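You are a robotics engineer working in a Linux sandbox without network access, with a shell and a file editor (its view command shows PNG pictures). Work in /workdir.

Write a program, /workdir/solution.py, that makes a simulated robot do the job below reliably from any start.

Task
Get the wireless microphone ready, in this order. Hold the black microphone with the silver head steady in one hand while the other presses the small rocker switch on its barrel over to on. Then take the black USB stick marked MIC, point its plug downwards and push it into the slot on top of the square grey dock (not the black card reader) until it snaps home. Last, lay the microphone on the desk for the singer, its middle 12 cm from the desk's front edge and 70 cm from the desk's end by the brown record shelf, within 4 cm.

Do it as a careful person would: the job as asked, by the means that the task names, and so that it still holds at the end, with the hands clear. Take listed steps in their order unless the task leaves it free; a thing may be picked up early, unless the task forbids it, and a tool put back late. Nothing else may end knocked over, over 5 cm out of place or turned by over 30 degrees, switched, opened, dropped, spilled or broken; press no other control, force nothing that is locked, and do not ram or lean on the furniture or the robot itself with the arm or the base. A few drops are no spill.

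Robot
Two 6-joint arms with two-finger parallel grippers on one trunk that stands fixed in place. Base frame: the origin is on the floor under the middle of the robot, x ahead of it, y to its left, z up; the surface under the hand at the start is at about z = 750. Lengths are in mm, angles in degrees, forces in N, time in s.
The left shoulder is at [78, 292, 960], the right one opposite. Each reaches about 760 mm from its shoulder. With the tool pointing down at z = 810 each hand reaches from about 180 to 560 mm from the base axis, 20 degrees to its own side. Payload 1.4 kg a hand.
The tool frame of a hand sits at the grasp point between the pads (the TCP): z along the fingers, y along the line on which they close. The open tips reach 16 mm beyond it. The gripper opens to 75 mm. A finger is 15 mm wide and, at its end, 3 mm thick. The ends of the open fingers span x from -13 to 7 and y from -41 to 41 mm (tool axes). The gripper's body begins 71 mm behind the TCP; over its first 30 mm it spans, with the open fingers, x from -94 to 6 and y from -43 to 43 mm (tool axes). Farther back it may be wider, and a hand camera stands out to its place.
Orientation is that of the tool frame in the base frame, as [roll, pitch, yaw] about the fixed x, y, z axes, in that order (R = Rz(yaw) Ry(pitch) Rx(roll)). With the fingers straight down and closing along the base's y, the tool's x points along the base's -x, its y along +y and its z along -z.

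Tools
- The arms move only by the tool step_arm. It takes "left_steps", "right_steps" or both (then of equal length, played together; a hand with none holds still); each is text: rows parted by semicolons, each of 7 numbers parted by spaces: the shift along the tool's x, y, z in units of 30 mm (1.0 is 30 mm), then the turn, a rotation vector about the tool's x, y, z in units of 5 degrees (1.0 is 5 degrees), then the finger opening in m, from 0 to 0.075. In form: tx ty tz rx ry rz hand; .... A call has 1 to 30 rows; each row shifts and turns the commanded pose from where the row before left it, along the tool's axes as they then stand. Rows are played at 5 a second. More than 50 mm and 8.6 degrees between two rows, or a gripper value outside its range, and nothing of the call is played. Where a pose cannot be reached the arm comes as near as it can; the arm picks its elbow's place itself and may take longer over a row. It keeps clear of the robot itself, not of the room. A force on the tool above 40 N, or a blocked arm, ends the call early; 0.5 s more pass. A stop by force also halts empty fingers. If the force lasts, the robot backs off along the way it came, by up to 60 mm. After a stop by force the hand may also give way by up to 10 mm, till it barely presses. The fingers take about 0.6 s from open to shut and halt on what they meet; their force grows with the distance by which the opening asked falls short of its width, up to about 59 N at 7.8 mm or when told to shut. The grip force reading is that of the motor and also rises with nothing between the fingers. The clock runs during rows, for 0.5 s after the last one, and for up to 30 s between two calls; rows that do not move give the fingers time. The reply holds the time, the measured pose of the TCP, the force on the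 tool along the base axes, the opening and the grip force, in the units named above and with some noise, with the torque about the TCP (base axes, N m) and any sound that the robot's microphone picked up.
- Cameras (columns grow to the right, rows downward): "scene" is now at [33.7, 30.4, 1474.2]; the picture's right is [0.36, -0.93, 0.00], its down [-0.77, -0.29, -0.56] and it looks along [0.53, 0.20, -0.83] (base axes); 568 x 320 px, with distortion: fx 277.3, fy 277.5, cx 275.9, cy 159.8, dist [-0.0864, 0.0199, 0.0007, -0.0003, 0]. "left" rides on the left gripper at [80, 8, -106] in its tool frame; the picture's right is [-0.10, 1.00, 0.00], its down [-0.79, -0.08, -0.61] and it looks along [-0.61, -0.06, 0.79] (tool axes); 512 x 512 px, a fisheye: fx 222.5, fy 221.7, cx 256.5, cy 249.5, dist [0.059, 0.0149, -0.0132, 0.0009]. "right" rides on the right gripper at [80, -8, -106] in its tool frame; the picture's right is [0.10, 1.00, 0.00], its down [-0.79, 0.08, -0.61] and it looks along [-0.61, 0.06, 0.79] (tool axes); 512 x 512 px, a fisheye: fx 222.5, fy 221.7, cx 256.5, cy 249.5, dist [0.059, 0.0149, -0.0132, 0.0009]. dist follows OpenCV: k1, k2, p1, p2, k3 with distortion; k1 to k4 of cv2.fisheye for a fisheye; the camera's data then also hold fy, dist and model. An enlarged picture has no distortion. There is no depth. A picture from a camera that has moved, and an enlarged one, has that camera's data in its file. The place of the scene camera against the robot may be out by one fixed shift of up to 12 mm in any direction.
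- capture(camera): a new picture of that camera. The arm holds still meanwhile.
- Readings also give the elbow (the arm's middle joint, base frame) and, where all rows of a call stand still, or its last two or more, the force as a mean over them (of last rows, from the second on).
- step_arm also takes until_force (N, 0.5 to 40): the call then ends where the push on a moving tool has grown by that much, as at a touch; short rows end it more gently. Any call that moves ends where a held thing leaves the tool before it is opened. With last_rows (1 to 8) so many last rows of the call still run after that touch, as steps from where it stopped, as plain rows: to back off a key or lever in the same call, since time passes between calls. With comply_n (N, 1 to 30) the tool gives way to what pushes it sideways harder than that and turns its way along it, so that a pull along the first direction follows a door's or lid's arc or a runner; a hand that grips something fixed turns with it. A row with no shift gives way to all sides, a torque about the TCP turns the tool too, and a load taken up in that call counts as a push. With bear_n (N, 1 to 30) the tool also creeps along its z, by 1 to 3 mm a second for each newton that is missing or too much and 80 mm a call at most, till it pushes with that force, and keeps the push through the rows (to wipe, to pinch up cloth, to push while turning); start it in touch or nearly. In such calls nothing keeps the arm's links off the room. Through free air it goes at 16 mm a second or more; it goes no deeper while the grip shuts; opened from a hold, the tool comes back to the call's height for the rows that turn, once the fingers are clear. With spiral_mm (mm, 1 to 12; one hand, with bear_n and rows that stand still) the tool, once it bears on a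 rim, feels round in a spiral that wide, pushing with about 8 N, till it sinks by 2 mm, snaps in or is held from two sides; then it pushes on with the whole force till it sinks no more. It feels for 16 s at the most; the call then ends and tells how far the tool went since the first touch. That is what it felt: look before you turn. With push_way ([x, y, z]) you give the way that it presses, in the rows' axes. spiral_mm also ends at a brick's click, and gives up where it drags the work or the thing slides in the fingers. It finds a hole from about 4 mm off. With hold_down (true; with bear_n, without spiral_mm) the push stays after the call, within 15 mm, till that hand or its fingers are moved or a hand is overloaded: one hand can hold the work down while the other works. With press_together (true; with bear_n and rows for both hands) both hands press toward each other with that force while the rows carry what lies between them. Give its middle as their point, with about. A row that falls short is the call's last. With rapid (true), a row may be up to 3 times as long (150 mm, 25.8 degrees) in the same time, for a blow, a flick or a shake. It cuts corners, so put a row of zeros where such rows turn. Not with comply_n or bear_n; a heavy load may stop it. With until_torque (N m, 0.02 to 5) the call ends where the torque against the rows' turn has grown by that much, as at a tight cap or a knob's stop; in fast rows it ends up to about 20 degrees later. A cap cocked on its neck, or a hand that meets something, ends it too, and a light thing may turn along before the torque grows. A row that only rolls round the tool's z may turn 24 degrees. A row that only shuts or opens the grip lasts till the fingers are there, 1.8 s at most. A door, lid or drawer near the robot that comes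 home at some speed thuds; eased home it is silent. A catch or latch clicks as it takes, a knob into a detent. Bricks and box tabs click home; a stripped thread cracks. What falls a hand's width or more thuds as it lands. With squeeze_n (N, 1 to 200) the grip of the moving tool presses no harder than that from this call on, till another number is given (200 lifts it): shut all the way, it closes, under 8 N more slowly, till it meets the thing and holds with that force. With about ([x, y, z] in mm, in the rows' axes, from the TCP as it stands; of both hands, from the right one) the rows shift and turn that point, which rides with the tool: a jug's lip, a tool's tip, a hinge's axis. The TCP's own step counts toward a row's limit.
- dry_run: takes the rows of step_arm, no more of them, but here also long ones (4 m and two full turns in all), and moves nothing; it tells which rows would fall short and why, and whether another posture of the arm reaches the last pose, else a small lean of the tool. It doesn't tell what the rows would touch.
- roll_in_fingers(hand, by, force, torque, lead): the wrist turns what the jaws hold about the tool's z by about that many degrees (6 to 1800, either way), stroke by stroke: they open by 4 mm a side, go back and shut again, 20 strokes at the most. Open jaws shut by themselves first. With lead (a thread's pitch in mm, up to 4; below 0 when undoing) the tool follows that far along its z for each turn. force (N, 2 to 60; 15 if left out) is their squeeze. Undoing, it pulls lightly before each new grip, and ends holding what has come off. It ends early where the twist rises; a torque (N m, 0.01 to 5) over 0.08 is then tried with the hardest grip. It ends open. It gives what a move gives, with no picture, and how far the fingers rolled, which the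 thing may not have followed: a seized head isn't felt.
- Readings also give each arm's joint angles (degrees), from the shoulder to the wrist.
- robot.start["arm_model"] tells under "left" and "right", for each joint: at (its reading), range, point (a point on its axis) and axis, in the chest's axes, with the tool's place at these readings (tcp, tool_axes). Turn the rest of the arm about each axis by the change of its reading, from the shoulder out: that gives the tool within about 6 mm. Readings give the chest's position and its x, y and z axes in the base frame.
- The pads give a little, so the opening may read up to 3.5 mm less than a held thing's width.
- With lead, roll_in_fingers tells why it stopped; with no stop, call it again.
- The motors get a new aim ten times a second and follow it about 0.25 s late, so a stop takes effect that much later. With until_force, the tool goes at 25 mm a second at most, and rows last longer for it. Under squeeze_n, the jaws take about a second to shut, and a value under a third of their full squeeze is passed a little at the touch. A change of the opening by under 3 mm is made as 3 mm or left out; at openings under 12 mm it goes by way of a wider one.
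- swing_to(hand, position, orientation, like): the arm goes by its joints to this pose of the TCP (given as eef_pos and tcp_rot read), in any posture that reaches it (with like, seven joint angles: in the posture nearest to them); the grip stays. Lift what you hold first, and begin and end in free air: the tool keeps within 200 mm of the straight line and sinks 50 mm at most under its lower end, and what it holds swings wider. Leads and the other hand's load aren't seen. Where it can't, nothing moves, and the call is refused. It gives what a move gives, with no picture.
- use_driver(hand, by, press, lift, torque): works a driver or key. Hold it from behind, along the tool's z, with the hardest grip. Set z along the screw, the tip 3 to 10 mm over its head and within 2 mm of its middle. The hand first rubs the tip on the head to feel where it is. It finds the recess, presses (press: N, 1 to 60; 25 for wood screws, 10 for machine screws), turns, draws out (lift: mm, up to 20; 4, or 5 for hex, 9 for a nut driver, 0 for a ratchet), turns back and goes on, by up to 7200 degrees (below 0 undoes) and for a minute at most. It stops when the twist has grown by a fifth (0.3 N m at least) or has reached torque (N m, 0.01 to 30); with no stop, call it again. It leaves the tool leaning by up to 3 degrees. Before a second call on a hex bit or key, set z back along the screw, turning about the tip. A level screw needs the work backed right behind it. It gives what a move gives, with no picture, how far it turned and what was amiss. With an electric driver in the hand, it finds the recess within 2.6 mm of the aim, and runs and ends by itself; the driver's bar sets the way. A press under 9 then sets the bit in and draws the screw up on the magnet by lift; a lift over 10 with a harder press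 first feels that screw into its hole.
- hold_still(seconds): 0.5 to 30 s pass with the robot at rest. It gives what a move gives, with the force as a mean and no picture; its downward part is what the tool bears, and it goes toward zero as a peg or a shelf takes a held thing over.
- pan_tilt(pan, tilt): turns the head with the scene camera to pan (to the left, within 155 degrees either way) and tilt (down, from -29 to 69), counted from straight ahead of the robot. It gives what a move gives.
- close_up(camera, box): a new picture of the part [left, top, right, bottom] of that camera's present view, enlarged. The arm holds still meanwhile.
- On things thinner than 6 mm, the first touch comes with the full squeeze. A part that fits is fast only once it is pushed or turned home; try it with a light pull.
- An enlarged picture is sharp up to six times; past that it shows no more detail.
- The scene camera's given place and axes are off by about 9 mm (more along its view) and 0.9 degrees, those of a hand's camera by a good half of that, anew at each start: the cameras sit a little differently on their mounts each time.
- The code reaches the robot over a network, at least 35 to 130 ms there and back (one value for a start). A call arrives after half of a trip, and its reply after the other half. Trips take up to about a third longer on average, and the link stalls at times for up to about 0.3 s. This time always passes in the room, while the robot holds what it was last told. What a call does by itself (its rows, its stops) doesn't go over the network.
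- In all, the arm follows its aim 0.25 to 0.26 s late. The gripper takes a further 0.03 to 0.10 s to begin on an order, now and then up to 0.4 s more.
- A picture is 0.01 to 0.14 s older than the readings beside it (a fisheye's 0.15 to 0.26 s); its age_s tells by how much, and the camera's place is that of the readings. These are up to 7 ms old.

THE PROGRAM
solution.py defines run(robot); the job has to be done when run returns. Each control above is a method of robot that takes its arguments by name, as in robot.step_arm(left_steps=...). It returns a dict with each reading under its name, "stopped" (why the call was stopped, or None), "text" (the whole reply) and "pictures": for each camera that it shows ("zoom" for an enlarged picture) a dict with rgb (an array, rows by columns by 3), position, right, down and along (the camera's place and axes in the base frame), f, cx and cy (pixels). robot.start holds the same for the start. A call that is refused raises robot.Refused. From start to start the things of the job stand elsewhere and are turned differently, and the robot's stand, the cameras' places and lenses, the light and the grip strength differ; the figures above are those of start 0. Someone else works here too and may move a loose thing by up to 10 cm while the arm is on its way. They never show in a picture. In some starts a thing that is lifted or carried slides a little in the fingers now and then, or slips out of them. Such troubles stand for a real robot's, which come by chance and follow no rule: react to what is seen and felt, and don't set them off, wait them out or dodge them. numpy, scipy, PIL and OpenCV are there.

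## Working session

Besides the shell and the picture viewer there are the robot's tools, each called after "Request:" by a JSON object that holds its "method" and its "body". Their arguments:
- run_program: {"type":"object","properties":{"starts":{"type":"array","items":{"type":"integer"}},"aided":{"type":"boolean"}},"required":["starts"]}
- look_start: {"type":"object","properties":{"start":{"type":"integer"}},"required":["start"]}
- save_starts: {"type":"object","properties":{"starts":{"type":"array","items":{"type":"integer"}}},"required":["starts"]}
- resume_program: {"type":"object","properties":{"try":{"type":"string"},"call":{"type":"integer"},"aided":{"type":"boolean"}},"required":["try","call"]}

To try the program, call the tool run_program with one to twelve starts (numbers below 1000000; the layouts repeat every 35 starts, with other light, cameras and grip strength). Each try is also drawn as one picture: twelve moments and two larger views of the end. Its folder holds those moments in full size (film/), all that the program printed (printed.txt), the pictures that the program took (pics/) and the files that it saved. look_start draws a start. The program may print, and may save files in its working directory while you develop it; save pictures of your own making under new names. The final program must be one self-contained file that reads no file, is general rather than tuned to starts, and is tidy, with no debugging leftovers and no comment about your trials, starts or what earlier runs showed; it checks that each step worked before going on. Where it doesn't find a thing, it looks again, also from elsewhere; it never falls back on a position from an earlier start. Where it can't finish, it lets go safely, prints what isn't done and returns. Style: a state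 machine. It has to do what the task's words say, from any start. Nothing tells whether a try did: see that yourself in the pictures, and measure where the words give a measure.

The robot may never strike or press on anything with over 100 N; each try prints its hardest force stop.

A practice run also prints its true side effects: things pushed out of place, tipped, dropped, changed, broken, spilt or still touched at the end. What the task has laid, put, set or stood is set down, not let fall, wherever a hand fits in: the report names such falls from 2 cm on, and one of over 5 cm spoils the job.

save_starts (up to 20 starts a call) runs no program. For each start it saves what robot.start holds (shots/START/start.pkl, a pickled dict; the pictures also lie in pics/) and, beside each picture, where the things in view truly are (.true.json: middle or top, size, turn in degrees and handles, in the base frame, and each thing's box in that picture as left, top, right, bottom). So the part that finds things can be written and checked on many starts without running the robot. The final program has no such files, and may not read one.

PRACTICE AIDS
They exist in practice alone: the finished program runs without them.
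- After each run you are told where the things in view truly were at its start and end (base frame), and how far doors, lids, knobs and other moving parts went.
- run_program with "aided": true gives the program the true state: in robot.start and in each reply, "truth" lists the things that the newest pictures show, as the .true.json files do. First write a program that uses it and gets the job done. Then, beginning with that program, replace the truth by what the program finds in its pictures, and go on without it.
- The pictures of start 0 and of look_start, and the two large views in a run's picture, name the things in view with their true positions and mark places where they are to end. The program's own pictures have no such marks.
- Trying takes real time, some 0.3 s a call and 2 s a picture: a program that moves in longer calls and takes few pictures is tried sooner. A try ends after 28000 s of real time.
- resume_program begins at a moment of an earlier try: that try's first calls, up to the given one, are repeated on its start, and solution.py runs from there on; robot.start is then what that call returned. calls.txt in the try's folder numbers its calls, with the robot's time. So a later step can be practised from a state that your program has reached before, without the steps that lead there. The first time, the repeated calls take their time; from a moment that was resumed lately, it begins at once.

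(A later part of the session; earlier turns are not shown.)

```bash
cd /workdir && cat src/p4_arm.py src/p5_plans.py
```

```text
# ---------------------------------------------------------------- moving and looking

class Setback(Exception):
    """A step did not work out."""


class Thing:
    """Something of the job, with the pose that it is believed to have."""

    def __init__(self, name, shape, body):
        self.name, self.shape, self.body = name, shape, body
        self.place = self.holder = None

    @property
    def pose(self):
        return self.holder.pose @ self.holder.hold if self.holder else self.place

    def balls(self):
        return self.body.at(self.pose) if self.pose else Balls()


class Link:
    """The robot, with its newest readings."""

    def __init__(self, robot):
        self.robot, self.readings, self.sounds = robot, robot.start, ""

    def call(self, control, **arguments):
        try:
            reply = getattr(self.robot, control)(**arguments)
        except self.robot.Refused as refusal:
            raise Setback(f"{control} was refused: {refusal}") from refusal
        if "left_eef_pos" in reply:
            self.readings = reply
        self.sounds += " ".join(line for line in reply["text"].splitlines() if line.startswith("heard"))
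        return reply

    def play(self, moves, **options):
        """Leads each of these arms through its aims, all at the same time."""
        rows = {arm: arm.rows(aims) for arm, aims in moves.items()}
        count = max(map(len, rows.values()))
        rows = {arm.side + "_steps": own + arm.rows([arm.aim] * (count - len(own))) for arm, own in rows.items()}
        for first in range(0, count, 30):
            reply = self.call("step_arm", **{key: ";".join(own[first:first + 30]) for key, own in rows.items()}, **options)
            if reply["stopped"] or "as far as the arm can" in reply["text"]:
                for arm in moves:
                    arm.aim = arm.reading
                raise Setback(f"a move fell short: {reply['stopped'] or 'out of reach'}")

    def enlarge(self, camera, whole, points, margin):
        """An enlarged picture of points, with a margin (mm); whole is that camera's full view."""
        uv = whole.project((points[:, None] + margin * np.vstack([np.eye(3), -np.eye(3)])).reshape(-1, 3))
        size = np.array(whole.grey.shape[::-1])
        half = np.clip(np.ptp(uv, axis=0) / 2, size / 12, size / 3)
        middle = np.clip((uv.min(axis=0) + uv.max(axis=0)) / 2, half, size - half)
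        box = [int(edge) for edge in (*(middle - half), *(middle + half))]
        return self.call("close_up", camera=camera, box=box)["pictures"]["zoom"]


def finger_outlines(opening, whole=False):
    corners = np.array([(1, 7.2, -9), (1, 2.7, 16), (1, 0, 16), (-10.8, 0, 16.8), (-40.4, 0, -22)])
    if whole:
        corners = np.vstack([corners, [(6, 0, -70), (6, 30, -65), (-80, 0, -70), (-80, 30, -65)]])
    return [(corners + [0, opening / 2, 0]) * [1, sign, 1] for sign in (-1, 1)]


class Arm:
    """One arm. Its readings are off by a shift and a turn, which each sight of a known thing measures anew."""

    def __init__(self, link, side):
        self.link, self.side = link, side
        self.view = View(link.readings["pictures"][side], self.reading.inv())
        self.shift, self.turn = np.zeros(3), np.zeros(3)
        self.lens_shift = None
        self.aim, self.asked_opening = self.reading, 75.0
        self.way, self.lead = np.zeros(6), np.zeros(6)
        self.thing = self.hold = self.empty_lead = None

    @property
    def reading(self):
        angles = Rotation.from_euler("xyz", self.link.readings[self.side + "_tcp_rot"], degrees=True)
        return Pose(self.link.readings[self.side + "_eef_pos"], angles.as_matrix())

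    @property
    def pose(self):
        return self.reading.moved(self.shift, self.turn)

    @property
    def opening(self):
        return self.link.readings[self.side + "_opening"]

    def joints(self, pose=None):
        """The joint angles as they read now, or as they will read in a pose."""
        joints = joints_for(self.side, self.reading if pose is None else pose.moved(-self.shift, -self.turn))
        if joints is None:
            raise Setback(f"the {self.side} arm cannot reach that far")
        return joints

    def pose_at(self, joints):
        return tool_at(self.side, joints).moved(self.shift, self.turn)

    def balls(self):
        return hand_body(self.opening).at(self.pose)

    def take(self, thing):
        self.thing, self.hold, thing.holder = thing, self.pose.inv() @ thing.pose, self
        self.empty_lead = self.lead.copy()

    def release(self, opening):
        if self.thing and self.thing.holder is self:
            self.thing.place, self.thing.holder = self.thing.pose, None
        self.thing = None
        self.fingers(opening)

    def rows(self, aims):
        """The rows that lead through these aims."""
        rows = []
        for goal in aims:
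            for aim in self.aim.line_to(goal, 48, 8.3):
                shift, by = self.aim.way_to(aim)
                numbers = (*(shift @ self.aim.R / 30), *(by @ self.aim.R / 5), self.asked_opening / 1000)
                rows.append(" ".join(f"{number:.5f}" for number in numbers))
                self.aim = aim
        return rows

    def send(self, aims, **options):
        self.link.play({self: aims}, **options)

    def pushing(self, joints, point, force):
        """The aim with which the soft joints, at these angles, press with a force at a point of the tool."""
        return tool_at(self.side, joints + levers(self.side, self.joints(), point) @ force / STIFFNESS)

    def follow(self, route):
        """Goes through joint angles, one set a row. Each joint's aim leads by its friction and by what it lacked."""
        aims, last = [], self.joints()
        for joints in route:
            moving = np.abs(joints - last) > FRICTION / 4
            self.way, last = np.where(moving, np.sign(joints - last), self.way), np.where(moving, joints, last)
            aim = joints + FRICTION * self.way + self.lead
            aims.append(tool_at(self.side, np.clip(aim, JOINT_LOW - 8 * np.eye(6)[2], JOINT_HIGH)))
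        self.send(aims + aims[-1:] * 2)

    def learn(self, joints):
        """Adds to the lead of the joints that have stopped short of these angles."""
        miss = joints - self.joints()
        self.lead += 0.7 * np.clip(miss, -2, 2) * (miss * self.way > 0)

    def move(self, goal, step=15.0, within=4.0, tries=5):
        """In a straight line, with corrections till the fingertips are that near their place."""
        for attempt in range(tries):
            if attempt:
                self.learn(self.joints(goal))
            self.follow([self.joints(pose) for pose in self.pose.line_to(goal, step)])
            if np.linalg.norm(self.pose @ TIP - goal @ TIP) < within:
                break

    def relax(self):
        """Puts each joint's aim in the middle of its friction."""
        self.way[:] = 0
        self.follow([self.joints()])

    def nudge(self, point, shift):
        """Moves a point of the tool a little with the light joints. The aim is only shifted, as turns come in coarse
        steps; the shoulder's share of that is lost in its friction."""
        joints, light = self.joints(), [0, 2, 3]
        change = np.zeros(6)
        change[light] = np.linalg.solve(levers(self.side, joints, point)[light].T, shift)
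        way = np.where(np.abs(change) > FRICTION / 8, np.sign(change), self.way)
        change += 0.8 * FRICTION * (way - self.way)
        change[1], self.way = -change[2] - change[3], way
        self.send([self.aim.moved(change @ levers(self.side, joints, WRIST))] * 2)

    def trim(self, point, place, within, tries=8):
        """Brings a point of the tool the last millimetres to its place."""
        for _ in range(tries):
            miss = place - self.pose @ point
            if np.linalg.norm(miss * [1, 1, 0.4]) < within:
                break
            self.nudge(point, 0.8 * miss)

    def travel(self, goal, obstacles):
        """By the joints, in an arch as high as the obstacles ask."""
        first, last = self.joints(), self.joints(goal)
        body = hand_body(self.opening) + Balls(TIP[None], np.array([8.0]))
        if self.thing:
            body += self.thing.body.at(self.hold)

        def room(pose):
            return min(body.at(pose).gap(obstacles), body.at(pose).height())

        routes, wanted = [], min(40, room(self.pose) - 3, room(goal) - 3)
        count = 4 + int(max(np.abs(last - first).max() / 6, self.pose.gap_to(goal)[0] / 30))
        for arch in (0, 3, 6, 10, 15, 22):
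            route = [first + (last - first) * s - np.eye(6)[1] * arch * min(1, 4 * s, 4 - 4 * s)
                     for s in np.linspace(0, 1, count + 1)[1:]]
            routes.append((min(room(self.pose_at(joints)) for joints in route), -arch, route))
            if routes[-1][0] >= wanted:
                break
        self.follow(max(routes)[2])
        if self.pose.gap_to(goal)[0] > 6:
            self.move(goal)

    def fingers(self, opening, **options):
        self.asked_opening = opening
        self.send([self.aim] * 5, **options)

    def look(self, points, margin):
        """An enlarged picture of the points, from the hand as it is believed to stand."""
        picture = self.link.enlarge(self.side, self.view, self.pose.inv() @ points, margin)
        return View(picture, self.pose @ Pose(np.zeros(3) if self.lens_shift is None else self.lens_shift) @ self.reading.inv())

    def covers(self):
        """What the fingers and the thing in them hide."""
        held = [self.thing.pose @ points for points, _ in self.thing.shape.solids] if self.thing else []
        return [self.pose @ points for points in finger_outlines(self.opening, whole=True)] + held

    def gauge_camera(self):
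        """Finds where the camera sits against the open fingers, which must have the bright desk behind them."""
        self.link.call("hold_still", seconds=0.5)
        outlines = finger_outlines(self.opening)
        view = self.look(self.pose @ np.vstack([points[:4] for points in outlines]), 14)
        seen, score = locate(view, Shape([(points, DARK) for points in outlines]), self.pose, (4, 4, 4, 0.4, 0.4, 0.4), 12, tries=12)
        if score > 0.45:
            self.lens_shift = (0 if self.lens_shift is None else self.lens_shift) + TIP - self.pose.inv() @ (seen @ TIP)

    def adopt(self, seen, believed):
        """Puts the difference between a thing as seen and as believed down to the arm's readings."""
        self.shift, self.turn = self.reading.way_to(believed @ seen.inv() @ self.pose)

    def observe(self, thing, doubt, twist, covers):
        """Where a thing is seen that is within doubt (mm) and about twist (degrees) of where it is believed to be."""
        self.link.call("hold_still", seconds=0.5)
        view = self.look(thing.balls().centres, thing.body.radii.max() + doubt)
        spread = (*[doubt / 3] * 3, 0.1 if thing.shape is MIC else twist, twist, twist)
        seen, score = locate(view, thing.shape, thing.pose, spread, doubt, covers)
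        if score < 0.35:
            raise Setback(f"the {self.side} hand does not see the {thing.name} where it should be")
        return seen

    def sight(self, thing, doubt, twist, hidden=()):
        """Takes the arm's bearings from a thing."""
        self.adopt(self.observe(thing, doubt, twist, self.covers() + list(hidden)), thing.pose)

    def gauge_hold(self, doubt):
        """Finds how the thing sits in the fingers."""
        self.hold = self.pose.inv() @ self.observe(self.thing, doubt, doubt, self.covers()[:2])


# ---------------------------------------------------------------- choosing poses

SINGERS_PLACE = np.array([700.0, 120.0, 0.0])  # from the desk's corner by the shelf
PARKED = {side: leaning(-UP, -AHEAD, 0, np.zeros(3), np.array(place))
          for side, place in (("left", (250, 470, 1030)), ("right", (230, -500, 1030)))}


def optimise(merit, low, high, draws=250):
    """The values between low and high with the best merit, by random draws that close in; and that merit."""
    dice = np.random.default_rng(0)
    low, high = np.array(low, float), np.array(high, float)
    best, top = None, -np.inf
    for width, count in ((None, draws), (0.25, 80), (0.1, 80), (0.04, 60)):
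        for _ in range(count):
            values = np.clip(dice.normal(best, width * (high - low)), low, high) if width else dice.uniform(low, high)
            value = merit(*values)
            if value > top:
                best, top = values, value
    return best, top


def mic_grip(mic, lean):
    """The tool across the barrel's tail and leant toward it, with the tips below the axis."""
    return Pose(R=turn(-roll_of(mic) * AHEAD)) @ leaning(-UP, -AHEAD, lean, TIP, np.array([-76.0, 0, -14]))


def lifted(mic):
    """Just off the desk; the head is held higher, as it sags."""
    return mic.moved(32 * UP, -6 * np.cross(UP, mic.R[:, 0]))


def plan_rest(mic, obstacles):
    """A place near the microphone's own with room to lay it down."""
    places = [mic.moved((x, y, 0)) for x in range(-30, 31, 10) for y in range(-30, 31, 10)]
    return max(places, key=lambda place: min(MIC_BODY.at(place).gap(obstacles), 25) - mic.gap_to(place)[0] / 4)


def plan_press(mic, hold, desk, obstacles):
    """Where the left hand offers the microphone, and the right hand's pose on the end of its switch."""
    left, right = hand_body(32).at(hold.inv()), hand_body(0)

    def poses(x, y, yaw, roll, side, lean):
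        offered = mic.moved((x, y, 0), yaw * UP) @ Pose(R=turn((roll - roll_of(mic)) * AHEAD))
        offered = lifted(offered)
        return offered, leaning(-UP, heading(side), lean, FINGER_END, offered @ PRESS_POINT)

    def merit(x, y, yaw, roll, side, lean):
        offered, tool = poses(x, y, yaw, roll, side, lean)
        reach = min(slack("left", offered @ hold.inv()), slack("right", tool, tool.moved(60 * UP)))
        if reach < 0:
            return reach - 100
        body = MIC_BODY.at(offered)
        way = body + MIC_BODY.at(mic.line_to(offered, np.hypot(x, y) / 1.9 + 1, 90)[0])
        room = min(reach, left.at(offered).gap(right.at(tool)) / 1.5, right.at(tool).gap(obstacles), left.at(offered).height(),
                   way.gap(obstacles) + 15 - min(5, MIC_BODY.at(mic).gap(obstacles)), desk.margin(body.centres).min())
        across = abs(tool.R[:, 1] @ offered.R[:, 0])
        return min(room, 14) + 10 * across - np.hypot(x, y) / 60 - abs(yaw) / 20 - abs(roll) / 10 - abs(lean - 20) / 4

    return poses(*optimise(merit, (-200, -200, -35, -25, -200, 0), (80, 80, 35, 25, -60, 52), 600)[0])


SEATED = Pose(15 * UP, np.column_stack([-UP, -AHEAD, LEFT]))  # the stick in the dock
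PLUG = 27 * AHEAD
PAD = np.array([-8.0, 0.0, 12.0])
STEEP = 55  # the least lean at which a hand that points along the stick can take it off the desk


def tail_grip(side, lean):
    """The tool on the stick's tail, pointing to the plug and leant toward the side that a roll would turn up."""
    return Pose(R=turn(-side * AHEAD)) @ leaning(AHEAD, UP, lean, PAD, np.array([-13.0, 0, 0]))


def desk_grip(roll, camera, lean, along):
    """The tool across the stick as it lies, with its camera toward the plug (+1) or the tail (-1)."""
    low = 9.5 if roll % 180 else 4.5
    grip = leaning(-UP, camera * AHEAD, lean, TIP, np.array([along, 0, -low]))
    return Pose(R=turn(-roll * AHEAD)) @ grip.moved(max(0.0, -low - (grip @ HEEL)[2]) * UP)


def room_for(side, opening, obstacles, tool, lift=70):
    """The least of the joints' slack and the hand's clearances, at a pose and above it."""
    reach = slack(side, tool, tool.moved(lift * UP))
    if reach < 0:
        return reach - 100
    hand = hand_body(opening).at(tool)
    return min(reach, hand.gap(obstacles), hand.height() + 12)


CORNERS = [np.array([x, y, 0.0]) for x in (-1, 1) for y in (-1, 1)]


def entering(corner, share, advance, height):
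    """The stick over the slot, tipped by a share of the tilt that makes a corner of its plug lead, and shifted that way."""
    R = turn(np.cross(UP, corner) * 14 * share) @ SEATED.R
    return Pose(advance * corner + height * UP - R @ PLUG, R)


def plan_insertion(dock, obstacles, up):
    """For each side of the stick, the right hand's best lean toward it, best first. The side that is up is taken
    straight off the desk."""
    plans = []
    for side in (0, 90, 180, -90):
        for lean in (STEEP,) if side == up else range(20, 56, 5):
            grip = tail_grip(side, lean)
            tipped = max(room_for("right", 20, obstacles, dock @ entering(corner, 1, 0, 0) @ grip, 15) for corner in CORNERS)
            room = min(room_for("right", 20, obstacles, dock @ SEATED @ grip, 60), tipped + 2)
            plans.append((min(room, 20) - abs(lean - 30) / 4, side, lean))
    return sorted(plans, reverse=True)


def plan_handover(left_grip, right_grip, desk, obstacles):
    """Where the left hand offers the stick to the right one."""
    left, right = hand_body(20).at(left_grip), hand_body(40).at(right_grip)
    hands = left + right + right.at(Pose(-45 * right_grip.R[:, 2])) + STICK_BODY

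    def offered(x, y, height, yaw, pitch, roll):
        return flat((x, y, DESK + height), yaw) @ Pose(R=turn(pitch * LEFT) @ turn(roll * AHEAD))

    def merit(*values):
        stick = offered(*values)
        tool = stick @ right_grip
        reach = min(slack("left", stick @ left_grip), slack("right", tool, tool.moved(-45 * tool.R[:, 2])))
        if reach < 0:
            return reach - 100
        body = hands.at(stick)
        return min(reach, body.gap(obstacles) - 10, body.height() - 5, desk.margin(stick.p) / 3, 20) - values[2] / 20

    return offered(*optimise(merit, (300, -150, 25, -30, 0, -60), (500, 100, 110, 130, 75, 60), 1500)[0])


def plan_move(stick, side, grip, wanted, desk, obstacles):
    """Where one hand should lay the stick for a wanted (side, grip) to take it; and the room that this leaves."""

    def laid(x, y, yaw):
        return stick_lying((x, y), yaw, round(roll_of(stick) / 90) * 90)

    def merit(*values):
        pose = laid(*values)
        room = min(room_for(side, 40, obstacles, pose @ grip), room_for(wanted[0], 40, obstacles, pose @ wanted[1]),
                   STICK_BODY.at(pose).gap(obstacles) - 20, desk.margin(pose.p) - 50)
        return min(room, 18) - np.dot(stick.gap_to(pose), (1 / 40, 1 / 30))

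    values, top = optimise(merit, (*(stick.p[:2] - 200), -180), (*(stick.p[:2] + 200), 180), 800)
    return top, laid(*values)
```

```bash
cd /workdir && cat src/p6_job.py; cat dev/build.sh dev/last.sh dev/sheet.py dev/ed.py dev/dbg.py; ls dev runs
```

```text
# ---------------------------------------------------------------- the job

class Job:
    """The state machine: each state is a method that does its step, checks it and names the next state."""

    def __init__(self, robot):
        self.link = Link(robot)
        self.left, self.right = Arm(self.link, "left"), Arm(self.link, "right")
        self.mic = Thing("microphone", MIC, MIC_BODY)
        self.stick = Thing("MIC stick", STICK, STICK_BODY)
        self.dock = Thing("dock", DOCK, DOCK_BODY)
        self.desk = self.whole = self.clutter = self.taken_from = self.right_grip = self.press = self.corner = None
        self.switched = self.plugged = self.laid = False
        self.presses = self.entries = 0

    # ---- helpers

    def obstacles(self, *but):
        """All that is in the way, but for these things and arms and what the arms hold."""
        but += tuple(arm.thing for arm in but if isinstance(arm, Arm))
        parts = [part for part in (self.mic, self.stick, self.dock, self.left, self.right) if part not in but]
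        return sum((part.balls() for part in parts), self.clutter or Balls())

    def park(self, arm):
        arm.travel(PARKED[arm.side].moved(arm.shift, arm.turn), self.obstacles(arm))

    def find(self, thing, finder, places, margin):
        best = 0.45
        for place in places:
            pose, score = finder(View(self.link.enlarge("scene", self.whole, place[None], margin)), place)
            if score > best:
                thing.place, best = pose, score
            if best > 0.6:
                break
        if best == 0.45:
            raise Setback(f"the {thing.name} is not in sight")

    def pick(self, arm, thing, grip, opening, widths, height=30):
        goal = thing.pose @ grip
        arm.asked_opening = opening
        arm.travel(goal.moved((height + 45) * UP), self.obstacles(arm))
        arm.sight(thing, 35, 4)
        arm.move(goal.moved(height * UP))
        arm.sight(thing, 8, 1)
        arm.move(goal.moved(8 * UP), step=10)
        arm.relax()
        arm.trim(TIP, goal @ TIP + 7 * UP, 1.5)
        arm.move(goal.moved(-UP), step=4, within=2.5, tries=2)
        arm.fingers(0)
        if not widths[0] < arm.opening < widths[1]:
            raise Setback(f"the {arm.side} hand has missed the {thing.name}")
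        self.taken_from = thing.pose
        arm.take(thing)

    def set_down(self, arm, pose, opening):
        """The desk takes the weight before the fingers open, and they open a little at first: round things roll."""
        goal, thing = pose @ arm.hold.inv(), arm.thing
        arm.move(goal.moved(8 * UP), step=6)
        arm.move(goal, step=3, within=3, tries=2)
        resting, loaded, arm.lead = arm.joints(goal), arm.lead, arm.empty_lead
        arm.way[:] = 0
        arm.send([tool_at(arm.side, resting + lead) for lead in np.linspace(loaded, arm.lead, 5)])
        arm.fingers(arm.opening + 4)
        arm.release(opening)
        thing.place = pose
        arm.move(arm.pose.moved(70 * UP), within=15)

    def see_switch(self, doubt):
        """The right hand takes its bearings from the held microphone and its switch; tells whether that is on."""
        left, right, mic = self.left, self.right, self.mic
        right.sight(mic, doubt, doubt / 14, left.covers()[:2])
        view = right.look((mic.pose @ SWITCH)[None], 30)
        (off, off_fit), (on, on_fit) = (find_switch(view, mic.pose, state, range(-40, 41, 10)) for state in (SWITCH_OFF, SWITCH_ON))
        seen = on if on_fit > off_fit else off
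        if max(on_fit, off_fit) > 0.6:
            rolled = mic.pose @ Pose(R=turn(roll_of(mic.pose.inv() @ seen) * AHEAD))
            left.hold = left.pose.inv() @ rolled
            right.shift += rolled @ SWITCH - seen @ SWITCH
        say('lit', is_lit(view, seen @ MIC_LAMP))
        return on_fit > off_fit

    def plug_in_dock(self):
        return self.dock.pose.inv() @ (self.stick.pose @ PLUG)

    def bear_down(self, steps):
        """Leads the stick through poses on the dock, each with a push into it."""
        right, plug, inward = self.right, self.right.hold @ PLUG, -self.dock.pose.R[:, 2]
        give = FRICTION * (0, 1, 0.5, 0.5, 0, 0) * np.sign(levers("right", right.joints(), plug) @ inward)
        aims = [right.pushing(right.joints(self.dock.pose @ stick @ right.hold.inv()) + give, plug, force * inward)
                for stick, force in steps]
        right.send(aims + aims[-1:])

    # ---- states

    def clear_hands(self):
        for arm in (self.right, self.left):
            if arm.pose.p[2] < DESK + 200:
                arm.move(arm.pose.moved((-30, 0, 70)), within=20)
            self.park(arm)
        return self.survey

    def survey(self):
        self.link.call("pan_tilt", pan=3, tilt=54)
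        self.link.call("hold_still", seconds=0.6)
        self.whole = View(self.link.call("capture", camera="scene")["pictures"]["scene"])
        self.desk = Desk(self.whole)
        self.find(self.mic, find_mic, self.desk.spots(180, 34, 3), 100)
        if not self.plugged:
            self.find(self.dock, find_dock, self.desk.spots(66, 66, 5, grey=True), 70)
            if not self.stick.holder:
                self.find(self.stick, find_stick, self.desk.spots(50, 18, 8), 40)
        self.clutter = self.desk.clutter(self.mic.balls() + self.dock.balls() + self.stick.balls())
        return self.gauge_cameras

    def gauge_cameras(self):
        for arm in (self.right, self.left):
            if arm.lens_shift is None:
                spot = self.desk.corner @ SINGERS_PLACE
                side = heading(bearing(SHOULDERS[arm.side] - spot))
                arm.asked_opening = 50
                arm.travel(leaning(-UP, side, 10, TIP, spot + 80 * side + 80 * UP), self.obstacles(arm))
                arm.gauge_camera()
                self.park(arm)
        if self.switched and not self.plugged:
            return self.aim_stick if self.right.thing else self.take_stick
        return self.take_mic

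    def take_mic(self):
        left, mic, obstacles = self.left, self.mic, self.obstacles(self.mic, self.left)
        grips = [(room_for("left", 60, obstacles, mic.pose @ grip), lean, grip) for lean in (45, 30, 15, 0) for grip in [mic_grip(mic.pose, lean)]]
        room, _, grip = max(grips, key=lambda item: min(item[0], 10) + item[1] / 30)
        if room < 0:
            raise Setback("the left hand does not reach the microphone")
        self.pick(left, mic, grip, 60, (27, 37), 65)
        left.move(lifted(self.taken_from) @ left.hold.inv(), step=6)
        return self.lay_mic if self.switched else self.offer_mic

    def offer_mic(self):
        left, right = self.left, self.right
        offered, self.press = plan_press(self.taken_from, left.hold, self.desk, self.obstacles(left, right))
        left.move(offered @ left.hold.inv(), step=12)
        left.relax()
        right.asked_opening = 0
        right.travel(self.press.moved(60 * UP), self.obstacles(right))
        self.see_switch(55)
        return self.press_switch

    def press_switch(self):
        left, right = self.left, self.right

        def spot(height=0):
            return self.mic.pose @ PRESS_POINT + height * UP

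        def over(height):
            return self.press.moved(spot(height) - self.press @ FINGER_END)

        for doubt, height in ((22, 25), (8, 9)):
            right.move(over(height), step=6, tries=3)
            self.see_switch(doubt)
        right.trim(FINGER_END, spot(7), 1.2)
        self.see_switch(4); say('tip', self.mic.pose.inv() @ (right.pose @ FINGER_END) - PRESS_POINT)
        s0 = spot()
        right.follow([right.joints(over(height)) for height in (4, 2, 0, -2, -4)])
        holding, touching = joints_for("left", left.aim), joints_for("right", right.aim)
        for f in np.arange(0, 8, 0.7):
            self.link.play({right: [right.pushing(touching, FINGER_END, -f * UP)] * 2, left: [left.pushing(holding, left.hold @ PRESS_POINT, f * UP)] * 2})
            t = self.link.call('capture', camera='right'); T = self.link.truth; say(round(f, 1), right.pose @ FINGER_END - s0, spot() - s0, T['microphone switch']['now'], T['microphone switch']['centre'], T['wireless microphone']['tilt'], self.link.sounds)
            if T['microphone switch']['now'] > 8: break
        note(right.look(spot()[None], 30), SWITCH_ON, self.mic.pose, 0)
        self.link.play({right: [right.pushing(touching, FINGER_END, -g * UP) for g in np.linspace(f, 0, 4)], left: [left.pushing(holding, left.hold @ PRESS_POINT, g * UP) for g in np.linspace(f, 0, 4)]})
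        right.move(over(28), step=8)
        self.switched = self.see_switch(10)
        return self.return_mic

    def return_mic(self):
        left, right = self.left, self.right
        right.move(self.press.moved(70 * UP), within=15)
        self.park(right)
        place = plan_rest(self.taken_from, self.obstacles(left))
        left.move(lifted(place) @ left.hold.inv(), step=12)
        self.set_down(left, place, 60)
        self.park(left)
        self.find(self.mic, find_mic, [self.mic.pose.p], 100)
        return None
        return self.take_stick

    def take_stick(self):
        stick, obstacles = self.stick, self.obstacles(self.stick, self.left, self.right)
        up = round(roll_of(stick.pose) / 90) * 90
        up = 180 if up == -180 else up
        widths = (4, 12) if up % 180 else (14, 22)
        _, side, lean = plan_insertion(self.dock.pose, obstacles, up)[0]
        self.right_grip = tail_grip(side, lean)
        taker, grip = (self.right, desk_grip(up, 1, STEEP - 90, -5)) if side == up else (self.left, desk_grip(up, -1, 5, 4))
        if room_for(taker.side, 40, obstacles, stick.pose @ grip) > 8:
            self.pick(taker, stick, grip, 40, widths)
            taker.move(taker.pose.moved(30 * UP), step=10, within=8)
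            return self.aim_stick if taker is self.right else self.hand_over
        moves = []
        for arm in (self.left, self.right):
            for camera in (-1, 1):
                room, hold = max(((room_for(arm.side, 40, obstacles, stick.pose @ hold) - lean / 9, hold) for lean in (0, 15, 30)
                                  for hold in [desk_grip(up, camera, lean, -6)]), key=lambda item: item[0])
                if room > 0:
                    merit, pose = plan_move(stick.pose, arm.side, hold, (taker.side, grip), self.desk, obstacles)
                    moves.append((min(room, merit), arm, hold, pose))
        if not moves:
            raise Setback("neither hand reaches the MIC stick")
        _, arm, hold, pose = max(moves, key=lambda move: move[0])
        self.pick(arm, stick, hold, 40, widths)
        arm.move(arm.pose.moved(15 * UP), step=8, within=6)
        self.set_down(arm, pose, 40)
        self.park(arm)
        return self.take_stick

    def hand_over(self):
        left, right, stick = self.left, self.right, self.stick
        left.gauge_hold(5)
        offered = plan_handover(left.hold.inv(), self.right_grip, self.desk, self.obstacles(left, right))
        left.travel(offered @ left.hold.inv(), self.obstacles(left))
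        right.asked_opening = 36
        goal = stick.pose @ self.right_grip
        right.travel(goal.moved(-60 * goal.R[:, 2]), self.obstacles(right))
        for doubt, back in ((35, 30), (8, 0)):
            self.link.call("hold_still", seconds=0.5)
            note(left.look(np.array([stick.pose.p, right.pose @ TIP]), 35), Shape([(p, DARK) for p in finger_outlines(right.opening)]), right.pose, 0)
            right.sight(stick, doubt, left.covers()[:2])
            right.move(goal.moved(-back * goal.R[:, 2]), step=8, within=2.5)
        note(left.look(np.array([stick.pose.p, right.pose @ TIP]), 35), Shape([(p, DARK) for p in finger_outlines(right.opening)]), right.pose, 0)
        right.fingers(0)
        right.take(stick)
        left.release(40)
        left.move(left.pose.moved(-60 * left.pose.R[:, 2]), within=15)
        self.park(left)
        return self.aim_stick

    def aim_stick(self):
        right, dock = self.right, self.dock
        right.gauge_hold(6)
        right.travel(dock.pose @ entering(CORNERS[0], 0, 0, 60) @ right.hold.inv(), self.obstacles(right))
        right.sight(dock, 35)
        right.move(dock.pose @ entering(CORNERS[0], 0, 0, 25) @ right.hold.inv(), step=8)
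        right.sight(dock, 8)
        return self.enter_slot

    def enter_slot(self):
        return None

    def lay_mic(self):
        return None


def run(robot):
    job = Job(robot)
    state = job.clear_hands
    while state:
        state = state()
#!/bin/bash
# build.sh [experiment.py] -> solution.py with debug hooks;  build.sh final -> tidy program; build.sh resume RUN N [experiment.py]
cd /workdir
if [ "$1" = final ]; then cat src/p*.py > solution.py
elif [ "$1" = resume ]; then R=$(ls -d /workdir/runs/$2*|head -1); (cat src/p*.py ${4:+dev/$4}; echo "RESUME='$R/snap$3.pkl'"; cat dev/debug.py) > solution.py; basename $R; grep "== snap $3 " $R/log.txt
else cat src/p*.py ${1:+dev/$1} dev/debug.py > solution.py; fi
python3 -m py_compile solution.py
#!/bin/bash
# last.sh [cols scale fits...]: summary of the newest run, and its sheet in dev/v.png
cd /workdir; R=$(ls -d runs/*|tail -1); echo $R; tail -3 $R/printed.txt | cut -c1-200; grep -v '^[0-9]' $R/log.txt | cut -c1-220
[ -n "$1" ] && python3 dev/sheet.py $(basename $R) "$@"
import sys,glob,cv2,numpy as np
from dbg import tile
run=glob.glob(f'/workdir/runs/{sys.argv[1]}*')[0]; cols=int(sys.argv[2]); sc=float(sys.argv[3])
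fs=[f'{run}/fit{int(k):02d}.png' for k in sys.argv[4:]] or sorted(glob.glob(run+'/fit*.png'))
cv2.imwrite('/workdir/dev/v.png',tile([cv2.resize(cv2.imread(f),None,fx=sc,fy=sc,interpolation=cv2.INTER_AREA) for f in fs],cols))
import glob
def sub(part,old,new):
    path=glob.glob(f'/workdir/src/p{part}*.py')[0] if isinstance(part,int) else part
    s=open(path).read(); assert s.count(old)==1,(path,old,s.count(old)); open(path,'w').write(s.replace(old,new))
def between(part,first,last,new):
    path=glob.glob(f'/workdir/src/p{part}*.py')[0] if isinstance(part,int) else part
    s=open(path).read(); a=s.index(first); b=s.index(last,a+1) if last else len(s); open(path,'w').write(s[:a]+new+s[b:])
import json, glob, pickle, cv2, numpy as np
def pic(path):
    d=json.load(open(path[:-4]+'.json')); d['rgb']=cv2.imread(path)[:,:,::-1].copy(); return d
def draw(view,shape,pose,covers=(),sc=1,im=None,col=(0,0,255),gamma=0.7):
    if im is None:
        im=(255*(view.rgb[:,:,::-1]/255.)**gamma).astype(np.uint8); im=cv2.resize(im,None,fx=sc,fy=sc,interpolation=cv2.INTER_CUBIC)
    X=shape.edges(view,pose,4.0,covers)[0]
    for u in view.project(pose@X): 
        u=(u+0.5)*sc-0.5; im[int(np.clip(round(u[1]),0,im.shape[0]-1)),int(np.clip(round(u[0]),0,im.shape[1]-1))]=col
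    return im
def ortho(view,pose,x0,x1,y0,y1,z,res):
    xs=np.arange(x0,x1,res); ys=np.arange(y1,y0,-res); Xg,Yg=np.meshgrid(xs,ys)
    return view.sample(view.rgb,view.project(pose@np.stack([Xg,Yg,Xg*0+z],-1)))
def tile(ims,cols):
    H=max(i.shape[0] for i in ims); W=max(i.shape[1] for i in ims)
    ims=[cv2.copyMakeBorder(i,0,H-i.shape[0],0,W-i.shape[1],0) for i in ims]
    while len(ims)%cols: ims.append(ims[0]*0)
    return np.vstack([np.hstack(ims[i:i+cols]) for i in range(0,len(ims),cols)])
dev:
build.sh
calib.py
common.py
dbg.py
debug.py
dockfit.pkl
e1.py
e10.py
e11.py
e2.py
e3.py
e4.py
e5.py
e6.py
e7.py
e8.py
e9.py
e9x.py
ed.py
ik.py
kin.py
last.sh
lib.py
m0.png
m18.png
m27.png
m9.png
mont.py
shapes.py
sheet.py
snap.py
t1.py
t10.py
t11.py
t12.py
t13.py
t14.py
t2.py
t3.py
t4.py
t5.py
t6.py
t7.py
t8.py
t9.py
v.png
v2.png
views.py
vis.py
xlib.py
xp.py

runs:
002_start1
004_start0
005_start1
005_start10
005_start11
005_start12
005_start2
005_start3
005_start4
005_start5
005_start6
005_start7
005_start8
005_start9
006_start0
007_start0
008_start0
009_start0
010_start0
011_start0
012_start0
013_start0
014_start3
015_start0
016_start0
017_start0
018_start0
019_start0
020_start0
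021_start0
022_start0
023_start0
024_start0
025_start0
026_start0
027_start0
028_start0
029_start0
030_start0
031_start0
032_start0
033_start0
034_start0
```

```bash
cd /workdir && cat dev/debug.py dev/e8.py dev/e10.py dev/e11.py dev/lib.py dev/snap.py dev/t10.py; cat runs/033_start0/log.txt | cut -c1-220 | head -120
```

```text
# ================================================================ debug hooks (dev only)
import pickle, time
np.set_printoptions(precision=1, suppress=True, linewidth=200)
FITS, SHEET = [], []
def _name(shape): return {id(MIC):'mic',id(STICK):'stick',id(DOCK):'dock',id(SWITCH_OFF):'off',id(SWITCH_ON):'on'}.get(id(shape),'other')
def _pic(v): return dict(rgb=v.rgb,position=v.eye,right=v.axes[0],down=v.axes[1],along=v.axes[2],f=v.focal[0],cx=v.centre[0],cy=v.centre[1])
def note(view,shape,pose,score,guess=None,covers=(),spread=None,radius=None):
    im=(255*(view.rgb[:,:,::-1]/255.)**0.7).astype(np.uint8)
    for u in view.project(pose@shape.edges(view,pose,4.0,covers)[0]):
        if view.shows(u): im[int(round(u[1])),int(round(u[0]))]=(0,0,255)
    cv2.putText(im,f'{len(FITS)} {_name(shape)} {score:.2f} t{LINK[0].readings["t"]:.0f}',(4,20),0,0.7,(255,255,0),2)
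    cv2.imwrite(f'fit{len(FITS):02d}.png',im)
    g=guess or pose
    FITS.append(dict(name=_name(shape),pic=_pic(view),pose=(pose.p,pose.R),guess=(g.p,g.R),covers=list(covers),spread=spread,radius=radius,score=score,t=LINK[0].readings['t'],readings={k:v for k,v in LINK[0].readings.items() if k not in('pictures','truth','arm_model')}))
    if guess is not None: LOG.write(f'   fit {len(FITS)-1} {_name(shape)} {score:.2f} {guess.way_to(pose)[0]} {guess.way_to(pose)[1]}\n')
LOG=open('log.txt','w',buffering=1); LINK=[None]
_locate,_find_switch=locate,find_switch
def locate(view,shape,guess,spread,radius,covers=(),tries=50):
    pose,score=_locate(view,shape,guess,spread,radius,covers,tries)
    if view.rgb.shape[0]==512: note(view,shape,pose,score,guess,covers,spread,radius)
    return pose,score
def find_switch(view,mic,state,rolls):
    r=_find_switch(view,mic,state,rolls); note(view,state,*r,mic); return r
_call=Link.call
def _logged(self,control,**a):
    LINK[0]=self; r=_call(self,control,**a); self.count=getattr(self,'count',0)+1
    if 'truth' in r: self.truth={**getattr(self,'truth',{}),**{t['name']:t for t in r['truth']}}
    if 'left_eef_pos' in r and control!='hold_still':
        std=('eef_pos','tcp_rot','ft_force','moment','_opening','finger_force','joint angles','elbow','chest','head pan','joints allow','mean force')
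        extra=[l for l in r['text'].split('\n') if not any(k in l[:30] for k in std) and not l.startswith('t:')]
        h='left' if 'left_steps' in a else 'right'; o={k:v for k,v in a.items() if 'steps' not in k}
        LOG.write(f"{self.count} {r['t']:.1f} {h[0]} n{a.get(h+'_steps','').count(';')+1} {o or ''} {r[h+'_eef_pos']} {r[h+'_tcp_rot']} F{r[h+'_ft_force']} o{r[h+'_opening']}/{r[h+'_finger_force']} {extra or ''}\n")
    return r
Link.call=_logged
def say(*a): LOG.write('# '+' '.join(str(x) for x in a)+'\n')
_G=globals(); SNAPS=[0]
class _P(pickle.Pickler):
    def persistent_id(self,o):
        if o is self.robot: return 'robot'
        if isinstance(o,(type,Shape,Balls)):
            for k,v in _G.items():
                if v is o and k[0]!='_' and k not in('Rotation',): return k
class _U(pickle.Unpickler):
    def persistent_load(self,k): return self.robot if k=='robot' else _G[k]
def _wrap(name):
    f=getattr(Job,name)
    def g(self):
        if not (RESUME and SNAPS[0]==0):
            with open(f'snap{SNAPS[0]}.pkl','wb') as fh: p=_P(fh); p.robot=self.link.robot; p.dump((self,name))
        LOG.write(f'== snap {SNAPS[0]} {name} call {getattr(self.link,"count",0)} t {self.link.readings["t"]}\n'); SNAPS[0]+=1
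        try: return f(self)
        except Setback as e: LOG.write(f'!! {name}: {e}\n'); raise
    g.__name__=name; setattr(Job,name,g)
RESUME=globals().get('RESUME')
if 'Job' in _G:
    _names=[n for n in Job.__dict__ if n[0]!='_']
    for _n in _names[_names.index('clear_hands'):]: _wrap(_n)
    if RESUME:
        def _init(self,robot):
            with open(RESUME,'rb') as fh: u=_U(fh); u.robot=robot; job,name=u.load()
            self.__dict__.update(job.__dict__); self.link.readings=robot.start if 'left_eef_pos' in robot.start else self.link.readings; LINK[0]=self.link
            self.clear_hands=lambda: (self.__dict__.pop('clear_hands'),getattr(self,globals().get('GOTO') or name))[1]
        Job.__init__=_init
_run=run
def run(robot):
    try: _run(robot)
    finally: pickle.dump(FITS,open('fits.pkl','wb'))

def tools(self):
    R,stick,dock=self.right,self.stick,self.dock; link=self.link
    def rep(tag):
        r=link.readings; rel=dock.pose.inv()@stick.pose
        say(tag,'plug',rel@PLUG,'turn',SEATED.way_to(rel)[1],'F',r['right_ft_force'],r['right_moment'],'aim-q',np.round(joints_for('right',R.aim)-R.joints(),2).tolist(),R.reading.way_to(R.aim)[0])
    def view():
        link.call('hold_still',seconds=0.5); v=R.look(dock.pose@np.array([[0,0,0],[0,0,30.]]),22); note(v,STICK,stick.pose,0); link.call('capture',camera='right')
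        say([(link.truth[k]['centre'],link.truth[k]['yaw']) for k in('usb dock','microphone receiver')])
    return R,stick,dock,dock.pose.R[:,2],link,rep,view
def push(self):
    R,stick,dock,axis,link,rep,view=tools(self)
    s=np.array([-1,-1,0.]); P=R.hold@PLUG
    def tool(off,tilt):
        Rm=turn(np.cross(UP,s*[15,10,0])*tilt)@SEATED.R
        return dock.pose@Pose(np.array(off)*(s+UP)-Rm@PLUG,Rm)@R.hold.inv()
    def at(): return dock.pose.inv()@(stick.pose@PLUG)*(s+UP)
    def press(poses,f0,f1):
        aims=[]
        for p,f in zip(poses,np.linspace(f0,f1,len(poses)+1)[1:]):
            q=R.joints(p); per=levers('right',q,P)@(-axis)/STIFFNESS
            aims.append(tool_at('right',q+per*f+FRICTION*np.sign(per)*[0,1,0.5,0.5,0,0]))
        R.send(aims+aims[-1:])
    for trial in range(7):
        R.move(tool((-3,-3,9),1),step=5,within=3); R.sight(dock,6); R.gauge_hold(1); tr=[at()]
        press([tool((-3,-3,z),1) for z in (7,5,3,2)],0,0.2); tr.append(at())
        press([tool((-3,-3,2),1)]*2,0.2,1); tr.append(at())
        for k in range(3):
            press([tool((-3+3.3*(k+d),-3+2.7*(k+d),1-k),1) for d in (.25,.5,.75,1)],1,1); tr.append(at())
        say('trial',trial,*tr); view()
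        if trial>=5 and at()[2]<-1.5: break
        R.move(R.pose.moved(-9*stick.pose.R[:,0]),step=3,within=4); R.sight(dock,10)
    x,y,z=at(); f0=1
    try:
        for t in (0.66,0.33,0):
            press([tool((x+0.5,y+0.5,z),t+d) for d in(0.22,0.11,0)],f0,1.5); f0=1.5; rep(('tilt',t)); z=at()[2]
        view()
        for f in (3,5,7):
            press([tool(at(),0)]*4,f0,f); f0=f; rep(f)
    except Setback as e: say(e); rep('stop')
    view()
    with open('snap9.pkl','wb') as fh: p=_P(fh); p.robot=link.robot; p.dump((self,'push')); LOG.write(f'== snap 9 call {link.count}\n')
Job.push=push

def take_mic(self):
    left,mic,link=self.left,self.mic,self.link
    def tr(tag):
        link.call('capture',camera='left'); link.call('capture',camera='scene'); t=link.truth; m,s=t['wireless microphone'],t.get('microphone switch')
        a=s['axis']; say(tag,m['centre'],m['tilt'],'roll',round(np.degrees(np.arcsin(a[2]/np.linalg.norm(a)))),'yaw',round(bearing(a)),'tip',left.reading@TIP,'open',left.opening,'F',link.readings['left_ft_force'],'aim-q',np.round(joints_for('left',left.aim)-left.joints(),2).tolist())
    for k in range(4):
        grip=leaning(-UP,-AHEAD,45,TIP,np.array([-76,0,-14]))
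        self.pick(left,mic,grip,60,(27,37),65); tr('gripped'); empty=left.lead.copy()
        left.move(lifted(self.taken_from)@left.hold.inv(),step=6); tr('up')
        goal=self.taken_from@left.hold.inv()
        left.move(goal.moved(8*UP),step=6); left.move(goal,step=3,within=3,tries=2); tr('low')
        rest=left.joints(goal); left.way[:]=0; loaded=left.lead.copy(); say('lead',np.round(empty,2).tolist(),np.round(loaded,2).tolist())
        left.send([tool_at('left',rest+loaded*(1-s)+empty*s) for s in (.25,.5,.75,1,1)]); tr('unloaded')
        if k%2: left.send([tool_at('left',left.joints()+empty)]*3); tr('relaxed')
        left.fingers(left.opening+4); tr('ajar')
        left.release(60); tr('open'); left.lead=empty; mic.place=self.taken_from
        left.move(left.pose.moved(70*UP),within=15); tr('away')
Job.take_mic=take_mic

def take_mic(self):
    stick=self.stick
    for arm,leans in ((self.right,(-35,0,20,40)),(self.left,(0,40))):
        for lean in leans:
            side=heading(bearing(SHOULDERS[arm.side]-stick.pose.p))*(1 if lean>=0 else 1)
            spot=stick.pose.p*[1,1,0]+DESK*UP+(55*heading(-135) if lean>=0 else 60*heading(-150))
            if lean<0: side=heading(-45)
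            goal=leaning(-UP,side,lean,TIP if lean>=0 else HEEL,spot)
            arm.asked_opening=20
            try:
                arm.travel(goal.moved(50*UP),self.obstacles(arm)); arm.sight(stick,35,4)
                arm.move(goal.moved(14*UP),step=8,tries=2); arm.sight(stick,8,1.5)
                for h in (8,4,0,-4,-8):
                    arm.move(goal.moved(h*UP),step=3,tries=1); arm.sight(stick,5,1)
                    say(arm.side,lean,h,'tip',(arm.pose@TIP-spot),'heel',(arm.pose@HEEL)[2]-DESK,'shift',arm.shift,self.link.readings[arm.side+'_ft_force'],round(arm.pose.R[2,1],3))
            except Setback as e: say(e)
            arm.move(arm.pose.moved(60*UP),within=15)
        self.park(arm)
Job.take_mic=take_mic
import glob,sys
for _f in sorted(glob.glob('/workdir/src/p*.py')): exec(compile(open(_f).read(),_f,'exec'))
np.set_printoptions(precision=1,suppress=True,linewidth=200)
import lib,pickle,glob
from lib import *
class _U(pickle.Unpickler):
    def persistent_load(self,k): return None if k=='robot' else getattr(lib,k)
def snap(run,n): return _U(open(glob.glob(f'/workdir/runs/{run}*')[0]+f'/snap{n}.pkl','rb')).load()[0]
def readings(run,side):
    import re
    out={}
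    for l in open(glob.glob(f'/workdir/runs/{run}*')[0]+'/log.txt'):
        m=re.match(r'(\d+) \S+ '+side[0]+r' n\d+ .*?(\[.*?\]) (\[.*?\]) F(\[.*?\])',l)
        if m: out[int(m[1])]=(Pose(eval(m[2]),Rotation.from_euler('xyz',eval(m[3]),degrees=True).as_matrix()),eval(m[4]))
    return out
from lib import *
import pickle,time
from dbg import *
ims=[]
for run,k in (('032',4),('032',7),('029',4),('029',6),('029',8),('029',11)):
    f=pickle.load(open(f'../runs/{run}_start0/fits.pkl','rb'))[k]; v=View(f['pic']); g=Pose(*f['guess']); cv=f['covers']; d=55; a=4
    t=time.time(); M,sc=locate(v,MIC,g,(d/3,d/3,d/3,.1,a,a),d,cv,tries=60)
    print(k,round(sc,2),*g.way_to(M),round(time.time()-t,1))
    ims.append(draw(v,MIC,M,cv,gamma=.5)[180:400])
    ims.append(draw(v,MIC,M,cv,im=cv2.cvtColor(np.uint8(v.layers[1]*100),cv2.COLOR_GRAY2BGR))[180:400])
cv2.imwrite('v.png',tile(ims[0:6:2]+ims[1:6:2]+ims[6::2]+ims[7::2],3))
== snap 0 take_mic call 17 t 40.0
18 44.7 l n20  [527.8, 193.7, 873.1] [179.8, 49.0, 110.8] F[0.6, 1.0, 1.1] o60.1/0.0 
   fit 0 mic 0.92 [14.4  7.1 -6.3] [-2.7 -1.2 -2.6]
21 48.8 l n6  [540.9, 207.0, 816.0] [179.9, 51.6, 108.0] F[-5.2, -1.0, 1.3] o60.1/0.0 
   fit 1 mic 0.51 [-4.9 -4.4  1.9] [1.8 0.7 0.6]
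24 52.6 l n8  [536.4, 201.4, 766.6] [-179.4, 50.2, 109.3] F[0.2, 0.1, 2.3] o59.9/0.0 
25 53.8 l n3  [536.6, 202.1, 767.4] [-179.5, 50.3, 109.3] F[1.1, -0.6, -0.2] o60.1/0.1 
26 54.8 l n2  [536.7, 201.2, 766.5] [-179.5, 50.6, 109.3] F[2.3, 1.3, 4.3] o59.8/0.0 
27 56.3 l n5  [536.4, 201.3, 765.8] [-179.3, 50.8, 109.5] F[-1.3, 1.8, 6.6] o59.8/0.0 
28 57.9 l n5  [536.6, 201.2, 765.4] [-179.4, 50.8, 109.4] F[-7.5, 2.9, 9.6] o59.5/0.2 
29 59.7 l n5  [546.1, 202.0, 764.1] [176.1, 51.1, 105.8] F[-2.0, 2.1, 6.1] o30.9/58.4 
30 61.4 l n6  [542.2, 206.3, 767.2] [177.1, 54.1, 107.6] F[2.6, 1.1, -4.1] o30.8/59.3 
31 63.2 l n6  [542.1, 204.1, 776.2] [177.5, 55.2, 107.8] F[0.6, -0.1, -4.7] o30.8/58.7 
32 64.8 l n5  [546.6, 202.5, 786.0] [175.0, 56.7, 105.1] F[1.9, -0.5, -4.6] o30.8/58.6 
== snap 1 offer_mic call 32 t 64.8
33 69.5 l n18  [416.6, 68.3, 782.5] [175.7, 55.4, 131.7] F[3.2, -1.4, -5.1] o30.8/59.0 
34 70.7 l n3  [418.7, 68.2, 783.5] [174.4, 55.7, 131.1] F[-2.9, 1.3, 0.3] o30.8/58.7 
35 71.8 l n3  [424.2, 67.8, 786.4] [172.9, 56.9, 130.3] F[-2.0, 1.2, 0.9] o30.8/58.6 
36 73.0 l n3  [424.0, 67.4, 786.7] [173.0, 57.0, 130.4] F[2.1, -0.7, -2.9] o30.8/59.1 
37 78.4 r n24  [448.6, 1.8, 894.9] [179.6, 19.8, -127.5] F[-5.2, -4.4, -0.5] o0.0/43.6 
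   fit 2 mic 0.49 [-6.4 19.6  4.7] [ 1.2  0.6 -2.4]
   fit 3 off 0.53 [ 3.  -3.3  0.2] [ 9.6 -8.8  2.4]
   fit 4 on 0.54 [-2.4  2.8 -0.1] [ 12.8 -11.7   3.2]
# lit False
== snap 2 press_switch call 40 t 79.4
41 83.9 r n8  [444.0, 20.7, 864.4] [178.6, 20.6, -130.4] F[0.3, -0.1, 1.6] o0.0/43.7 
   fit 5 mic 0.45 [-3.6  3.3 -0.4] [ 0.2  0.2 -0.4]
   fit 6 off 0.51 [ 1.9 -0.9  0.9] [ 18.9 -17.2   4.6]
   fit 7 on 0.57 [ 1.5 -0.5  0.9] [ 19.1 -17.4   4.6]
# lit False
45 87.8 r n5  [441.0, 22.6, 848.8] [178.5, 20.6, -130.8] F[-0.1, -0.5, 2.6] o0.0/43.3 
   fit 8 mic 0.40 [-1.8  0.3 -1.3] [ 0.   0.  -0.1]
   fit 9 off 0.48 [ 0.6 -0.1  0.4] [ 20.4 -18.5   5. ]
   fit 10 on 0.57 [ 0.4 -0.8 -0.3] [ 17.9 -16.4   4.4]
# lit False
49 90.9 r n2  [438.7, 23.9, 845.2] [178.5, 20.5, -130.8] F[1.5, -0.5, 1.1] o0.0/44.0 
   fit 11 mic 0.36 [-0.4  0.1 -0.3] [ 0.  0. -0.]
   fit 12 off 0.47 [1.2 0.1 1.2] [ 23.8 -21.6   5.8]
   fit 13 on 0.55 [-0.7 -1.  -1.5] [ 15.2 -13.9   3.8]
# lit True
# tip [ 1.8 -0.   6.4]
53 95.0 r n7  [438.6, 24.9, 834.7] [178.1, 20.8, -131.3] F[-0.4, -0.3, 1.3] o0.0/43.6 
54 95.9 l n2  [423.6, 67.5, 786.7] [173.0, 57.0, 130.4] F[0.9, 0.1, -2.6] o30.8/58.8 
# 0.0 [ 0.3  0.5 -3.8] [-0.1  0.1 -0.1] -10.0 [462.0, 39.0, 797.0] 89 
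56 97.0 l n2  [424.8, 66.8, 788.1] [172.7, 57.3, 130.1] F[-0.9, 0.6, -2.1] o30.8/58.2 
# 0.7 [-2.4 -1.5 -7.8] [ 0.9 -0.6  1.6] -10.0 [463.0, 39.0, 798.0] 88 
58 98.0 l n2  [428.4, 64.4, 792.6] [171.7, 58.7, 129.2] F[0.0, 0.7, -2.9] o30.8/59.3 
# 1.4 [ -3.8  -2.2 -11.6] [ 3.7 -2.7  7.7] -10.0 [466.0, 37.0, 803.0] 87 
60 99.0 l n2  [428.6, 64.5, 792.9] [171.5, 58.7, 129.1] F[0.5, 0.5, -3.8] o30.8/59.1 
# 2.1 [ -3.6  -2.5 -11.6] [ 3.9 -2.5  8. ] -10.0 [466.0, 37.0, 803.0] 87 
62 100.1 l n2  [428.8, 64.4, 793.1] [171.4, 58.7, 129.0] F[1.3, 0.0, -4.1] o30.8/58.7 
# 2.8 [ -3.8  -2.4 -11.8] [ 4.1 -2.7  8.2] -10.0 [466.0, 37.0, 803.0] 87 
64 101.1 l n2  [429.2, 64.4, 793.3] [171.1, 58.7, 128.7] F[0.4, 0.2, -5.6] o30.8/59.0 
# 3.5 [ -4.2  -2.7 -12. ] [ 4.4 -2.8  8.4] -10.0 [466.0, 37.0, 803.0] 87 
66 102.1 l n2  [429.5, 64.6, 793.5] [170.9, 58.8, 128.5] F[0.4, 0.6, -5.4] o30.8/59.1 
# 4.2 [ -4.6  -2.7 -12.2] [ 4.6 -2.6  8.7] -10.0 [467.0, 37.0, 803.0] 87 
68 103.2 l n2  [429.9, 65.0, 793.7] [170.9, 58.8, 128.5] F[-0.4, 0.8, -6.9] o30.8/59.2 
# 4.9 [ -4.7  -2.9 -12.1] [ 5.  -2.2  8.9] -10.0 [467.0, 37.0, 803.0] 87 
70 103.9 l n2  [420.5, 71.3, 781.4] [172.9, 55.4, 130.5] F[0.4, -0.5, 0.4] o30.8/58.9 ['stops so far: 1', 'stopped in row 1 (left hand): the arm was blocked (hand on the other arm); the commanded pose is now the measured
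!! press_switch: a move fell short: stopped in row 1 (left hand): the arm was blocked (hand on the other arm); the commanded pose is now the measured one
```

View /workdir/start0/pics/000_scene.png

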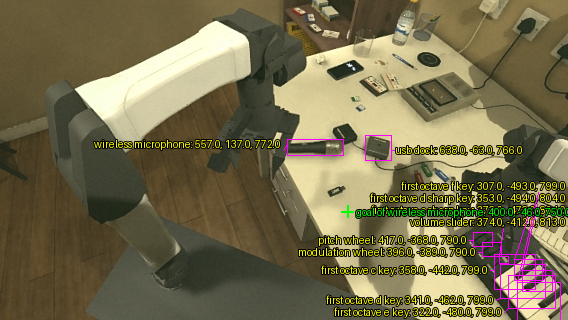

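```bash
cd /workdir/dev && python3 sheet.py 033 3 0.8 0 1 2 5 8 11
```

```text
(no output)
```

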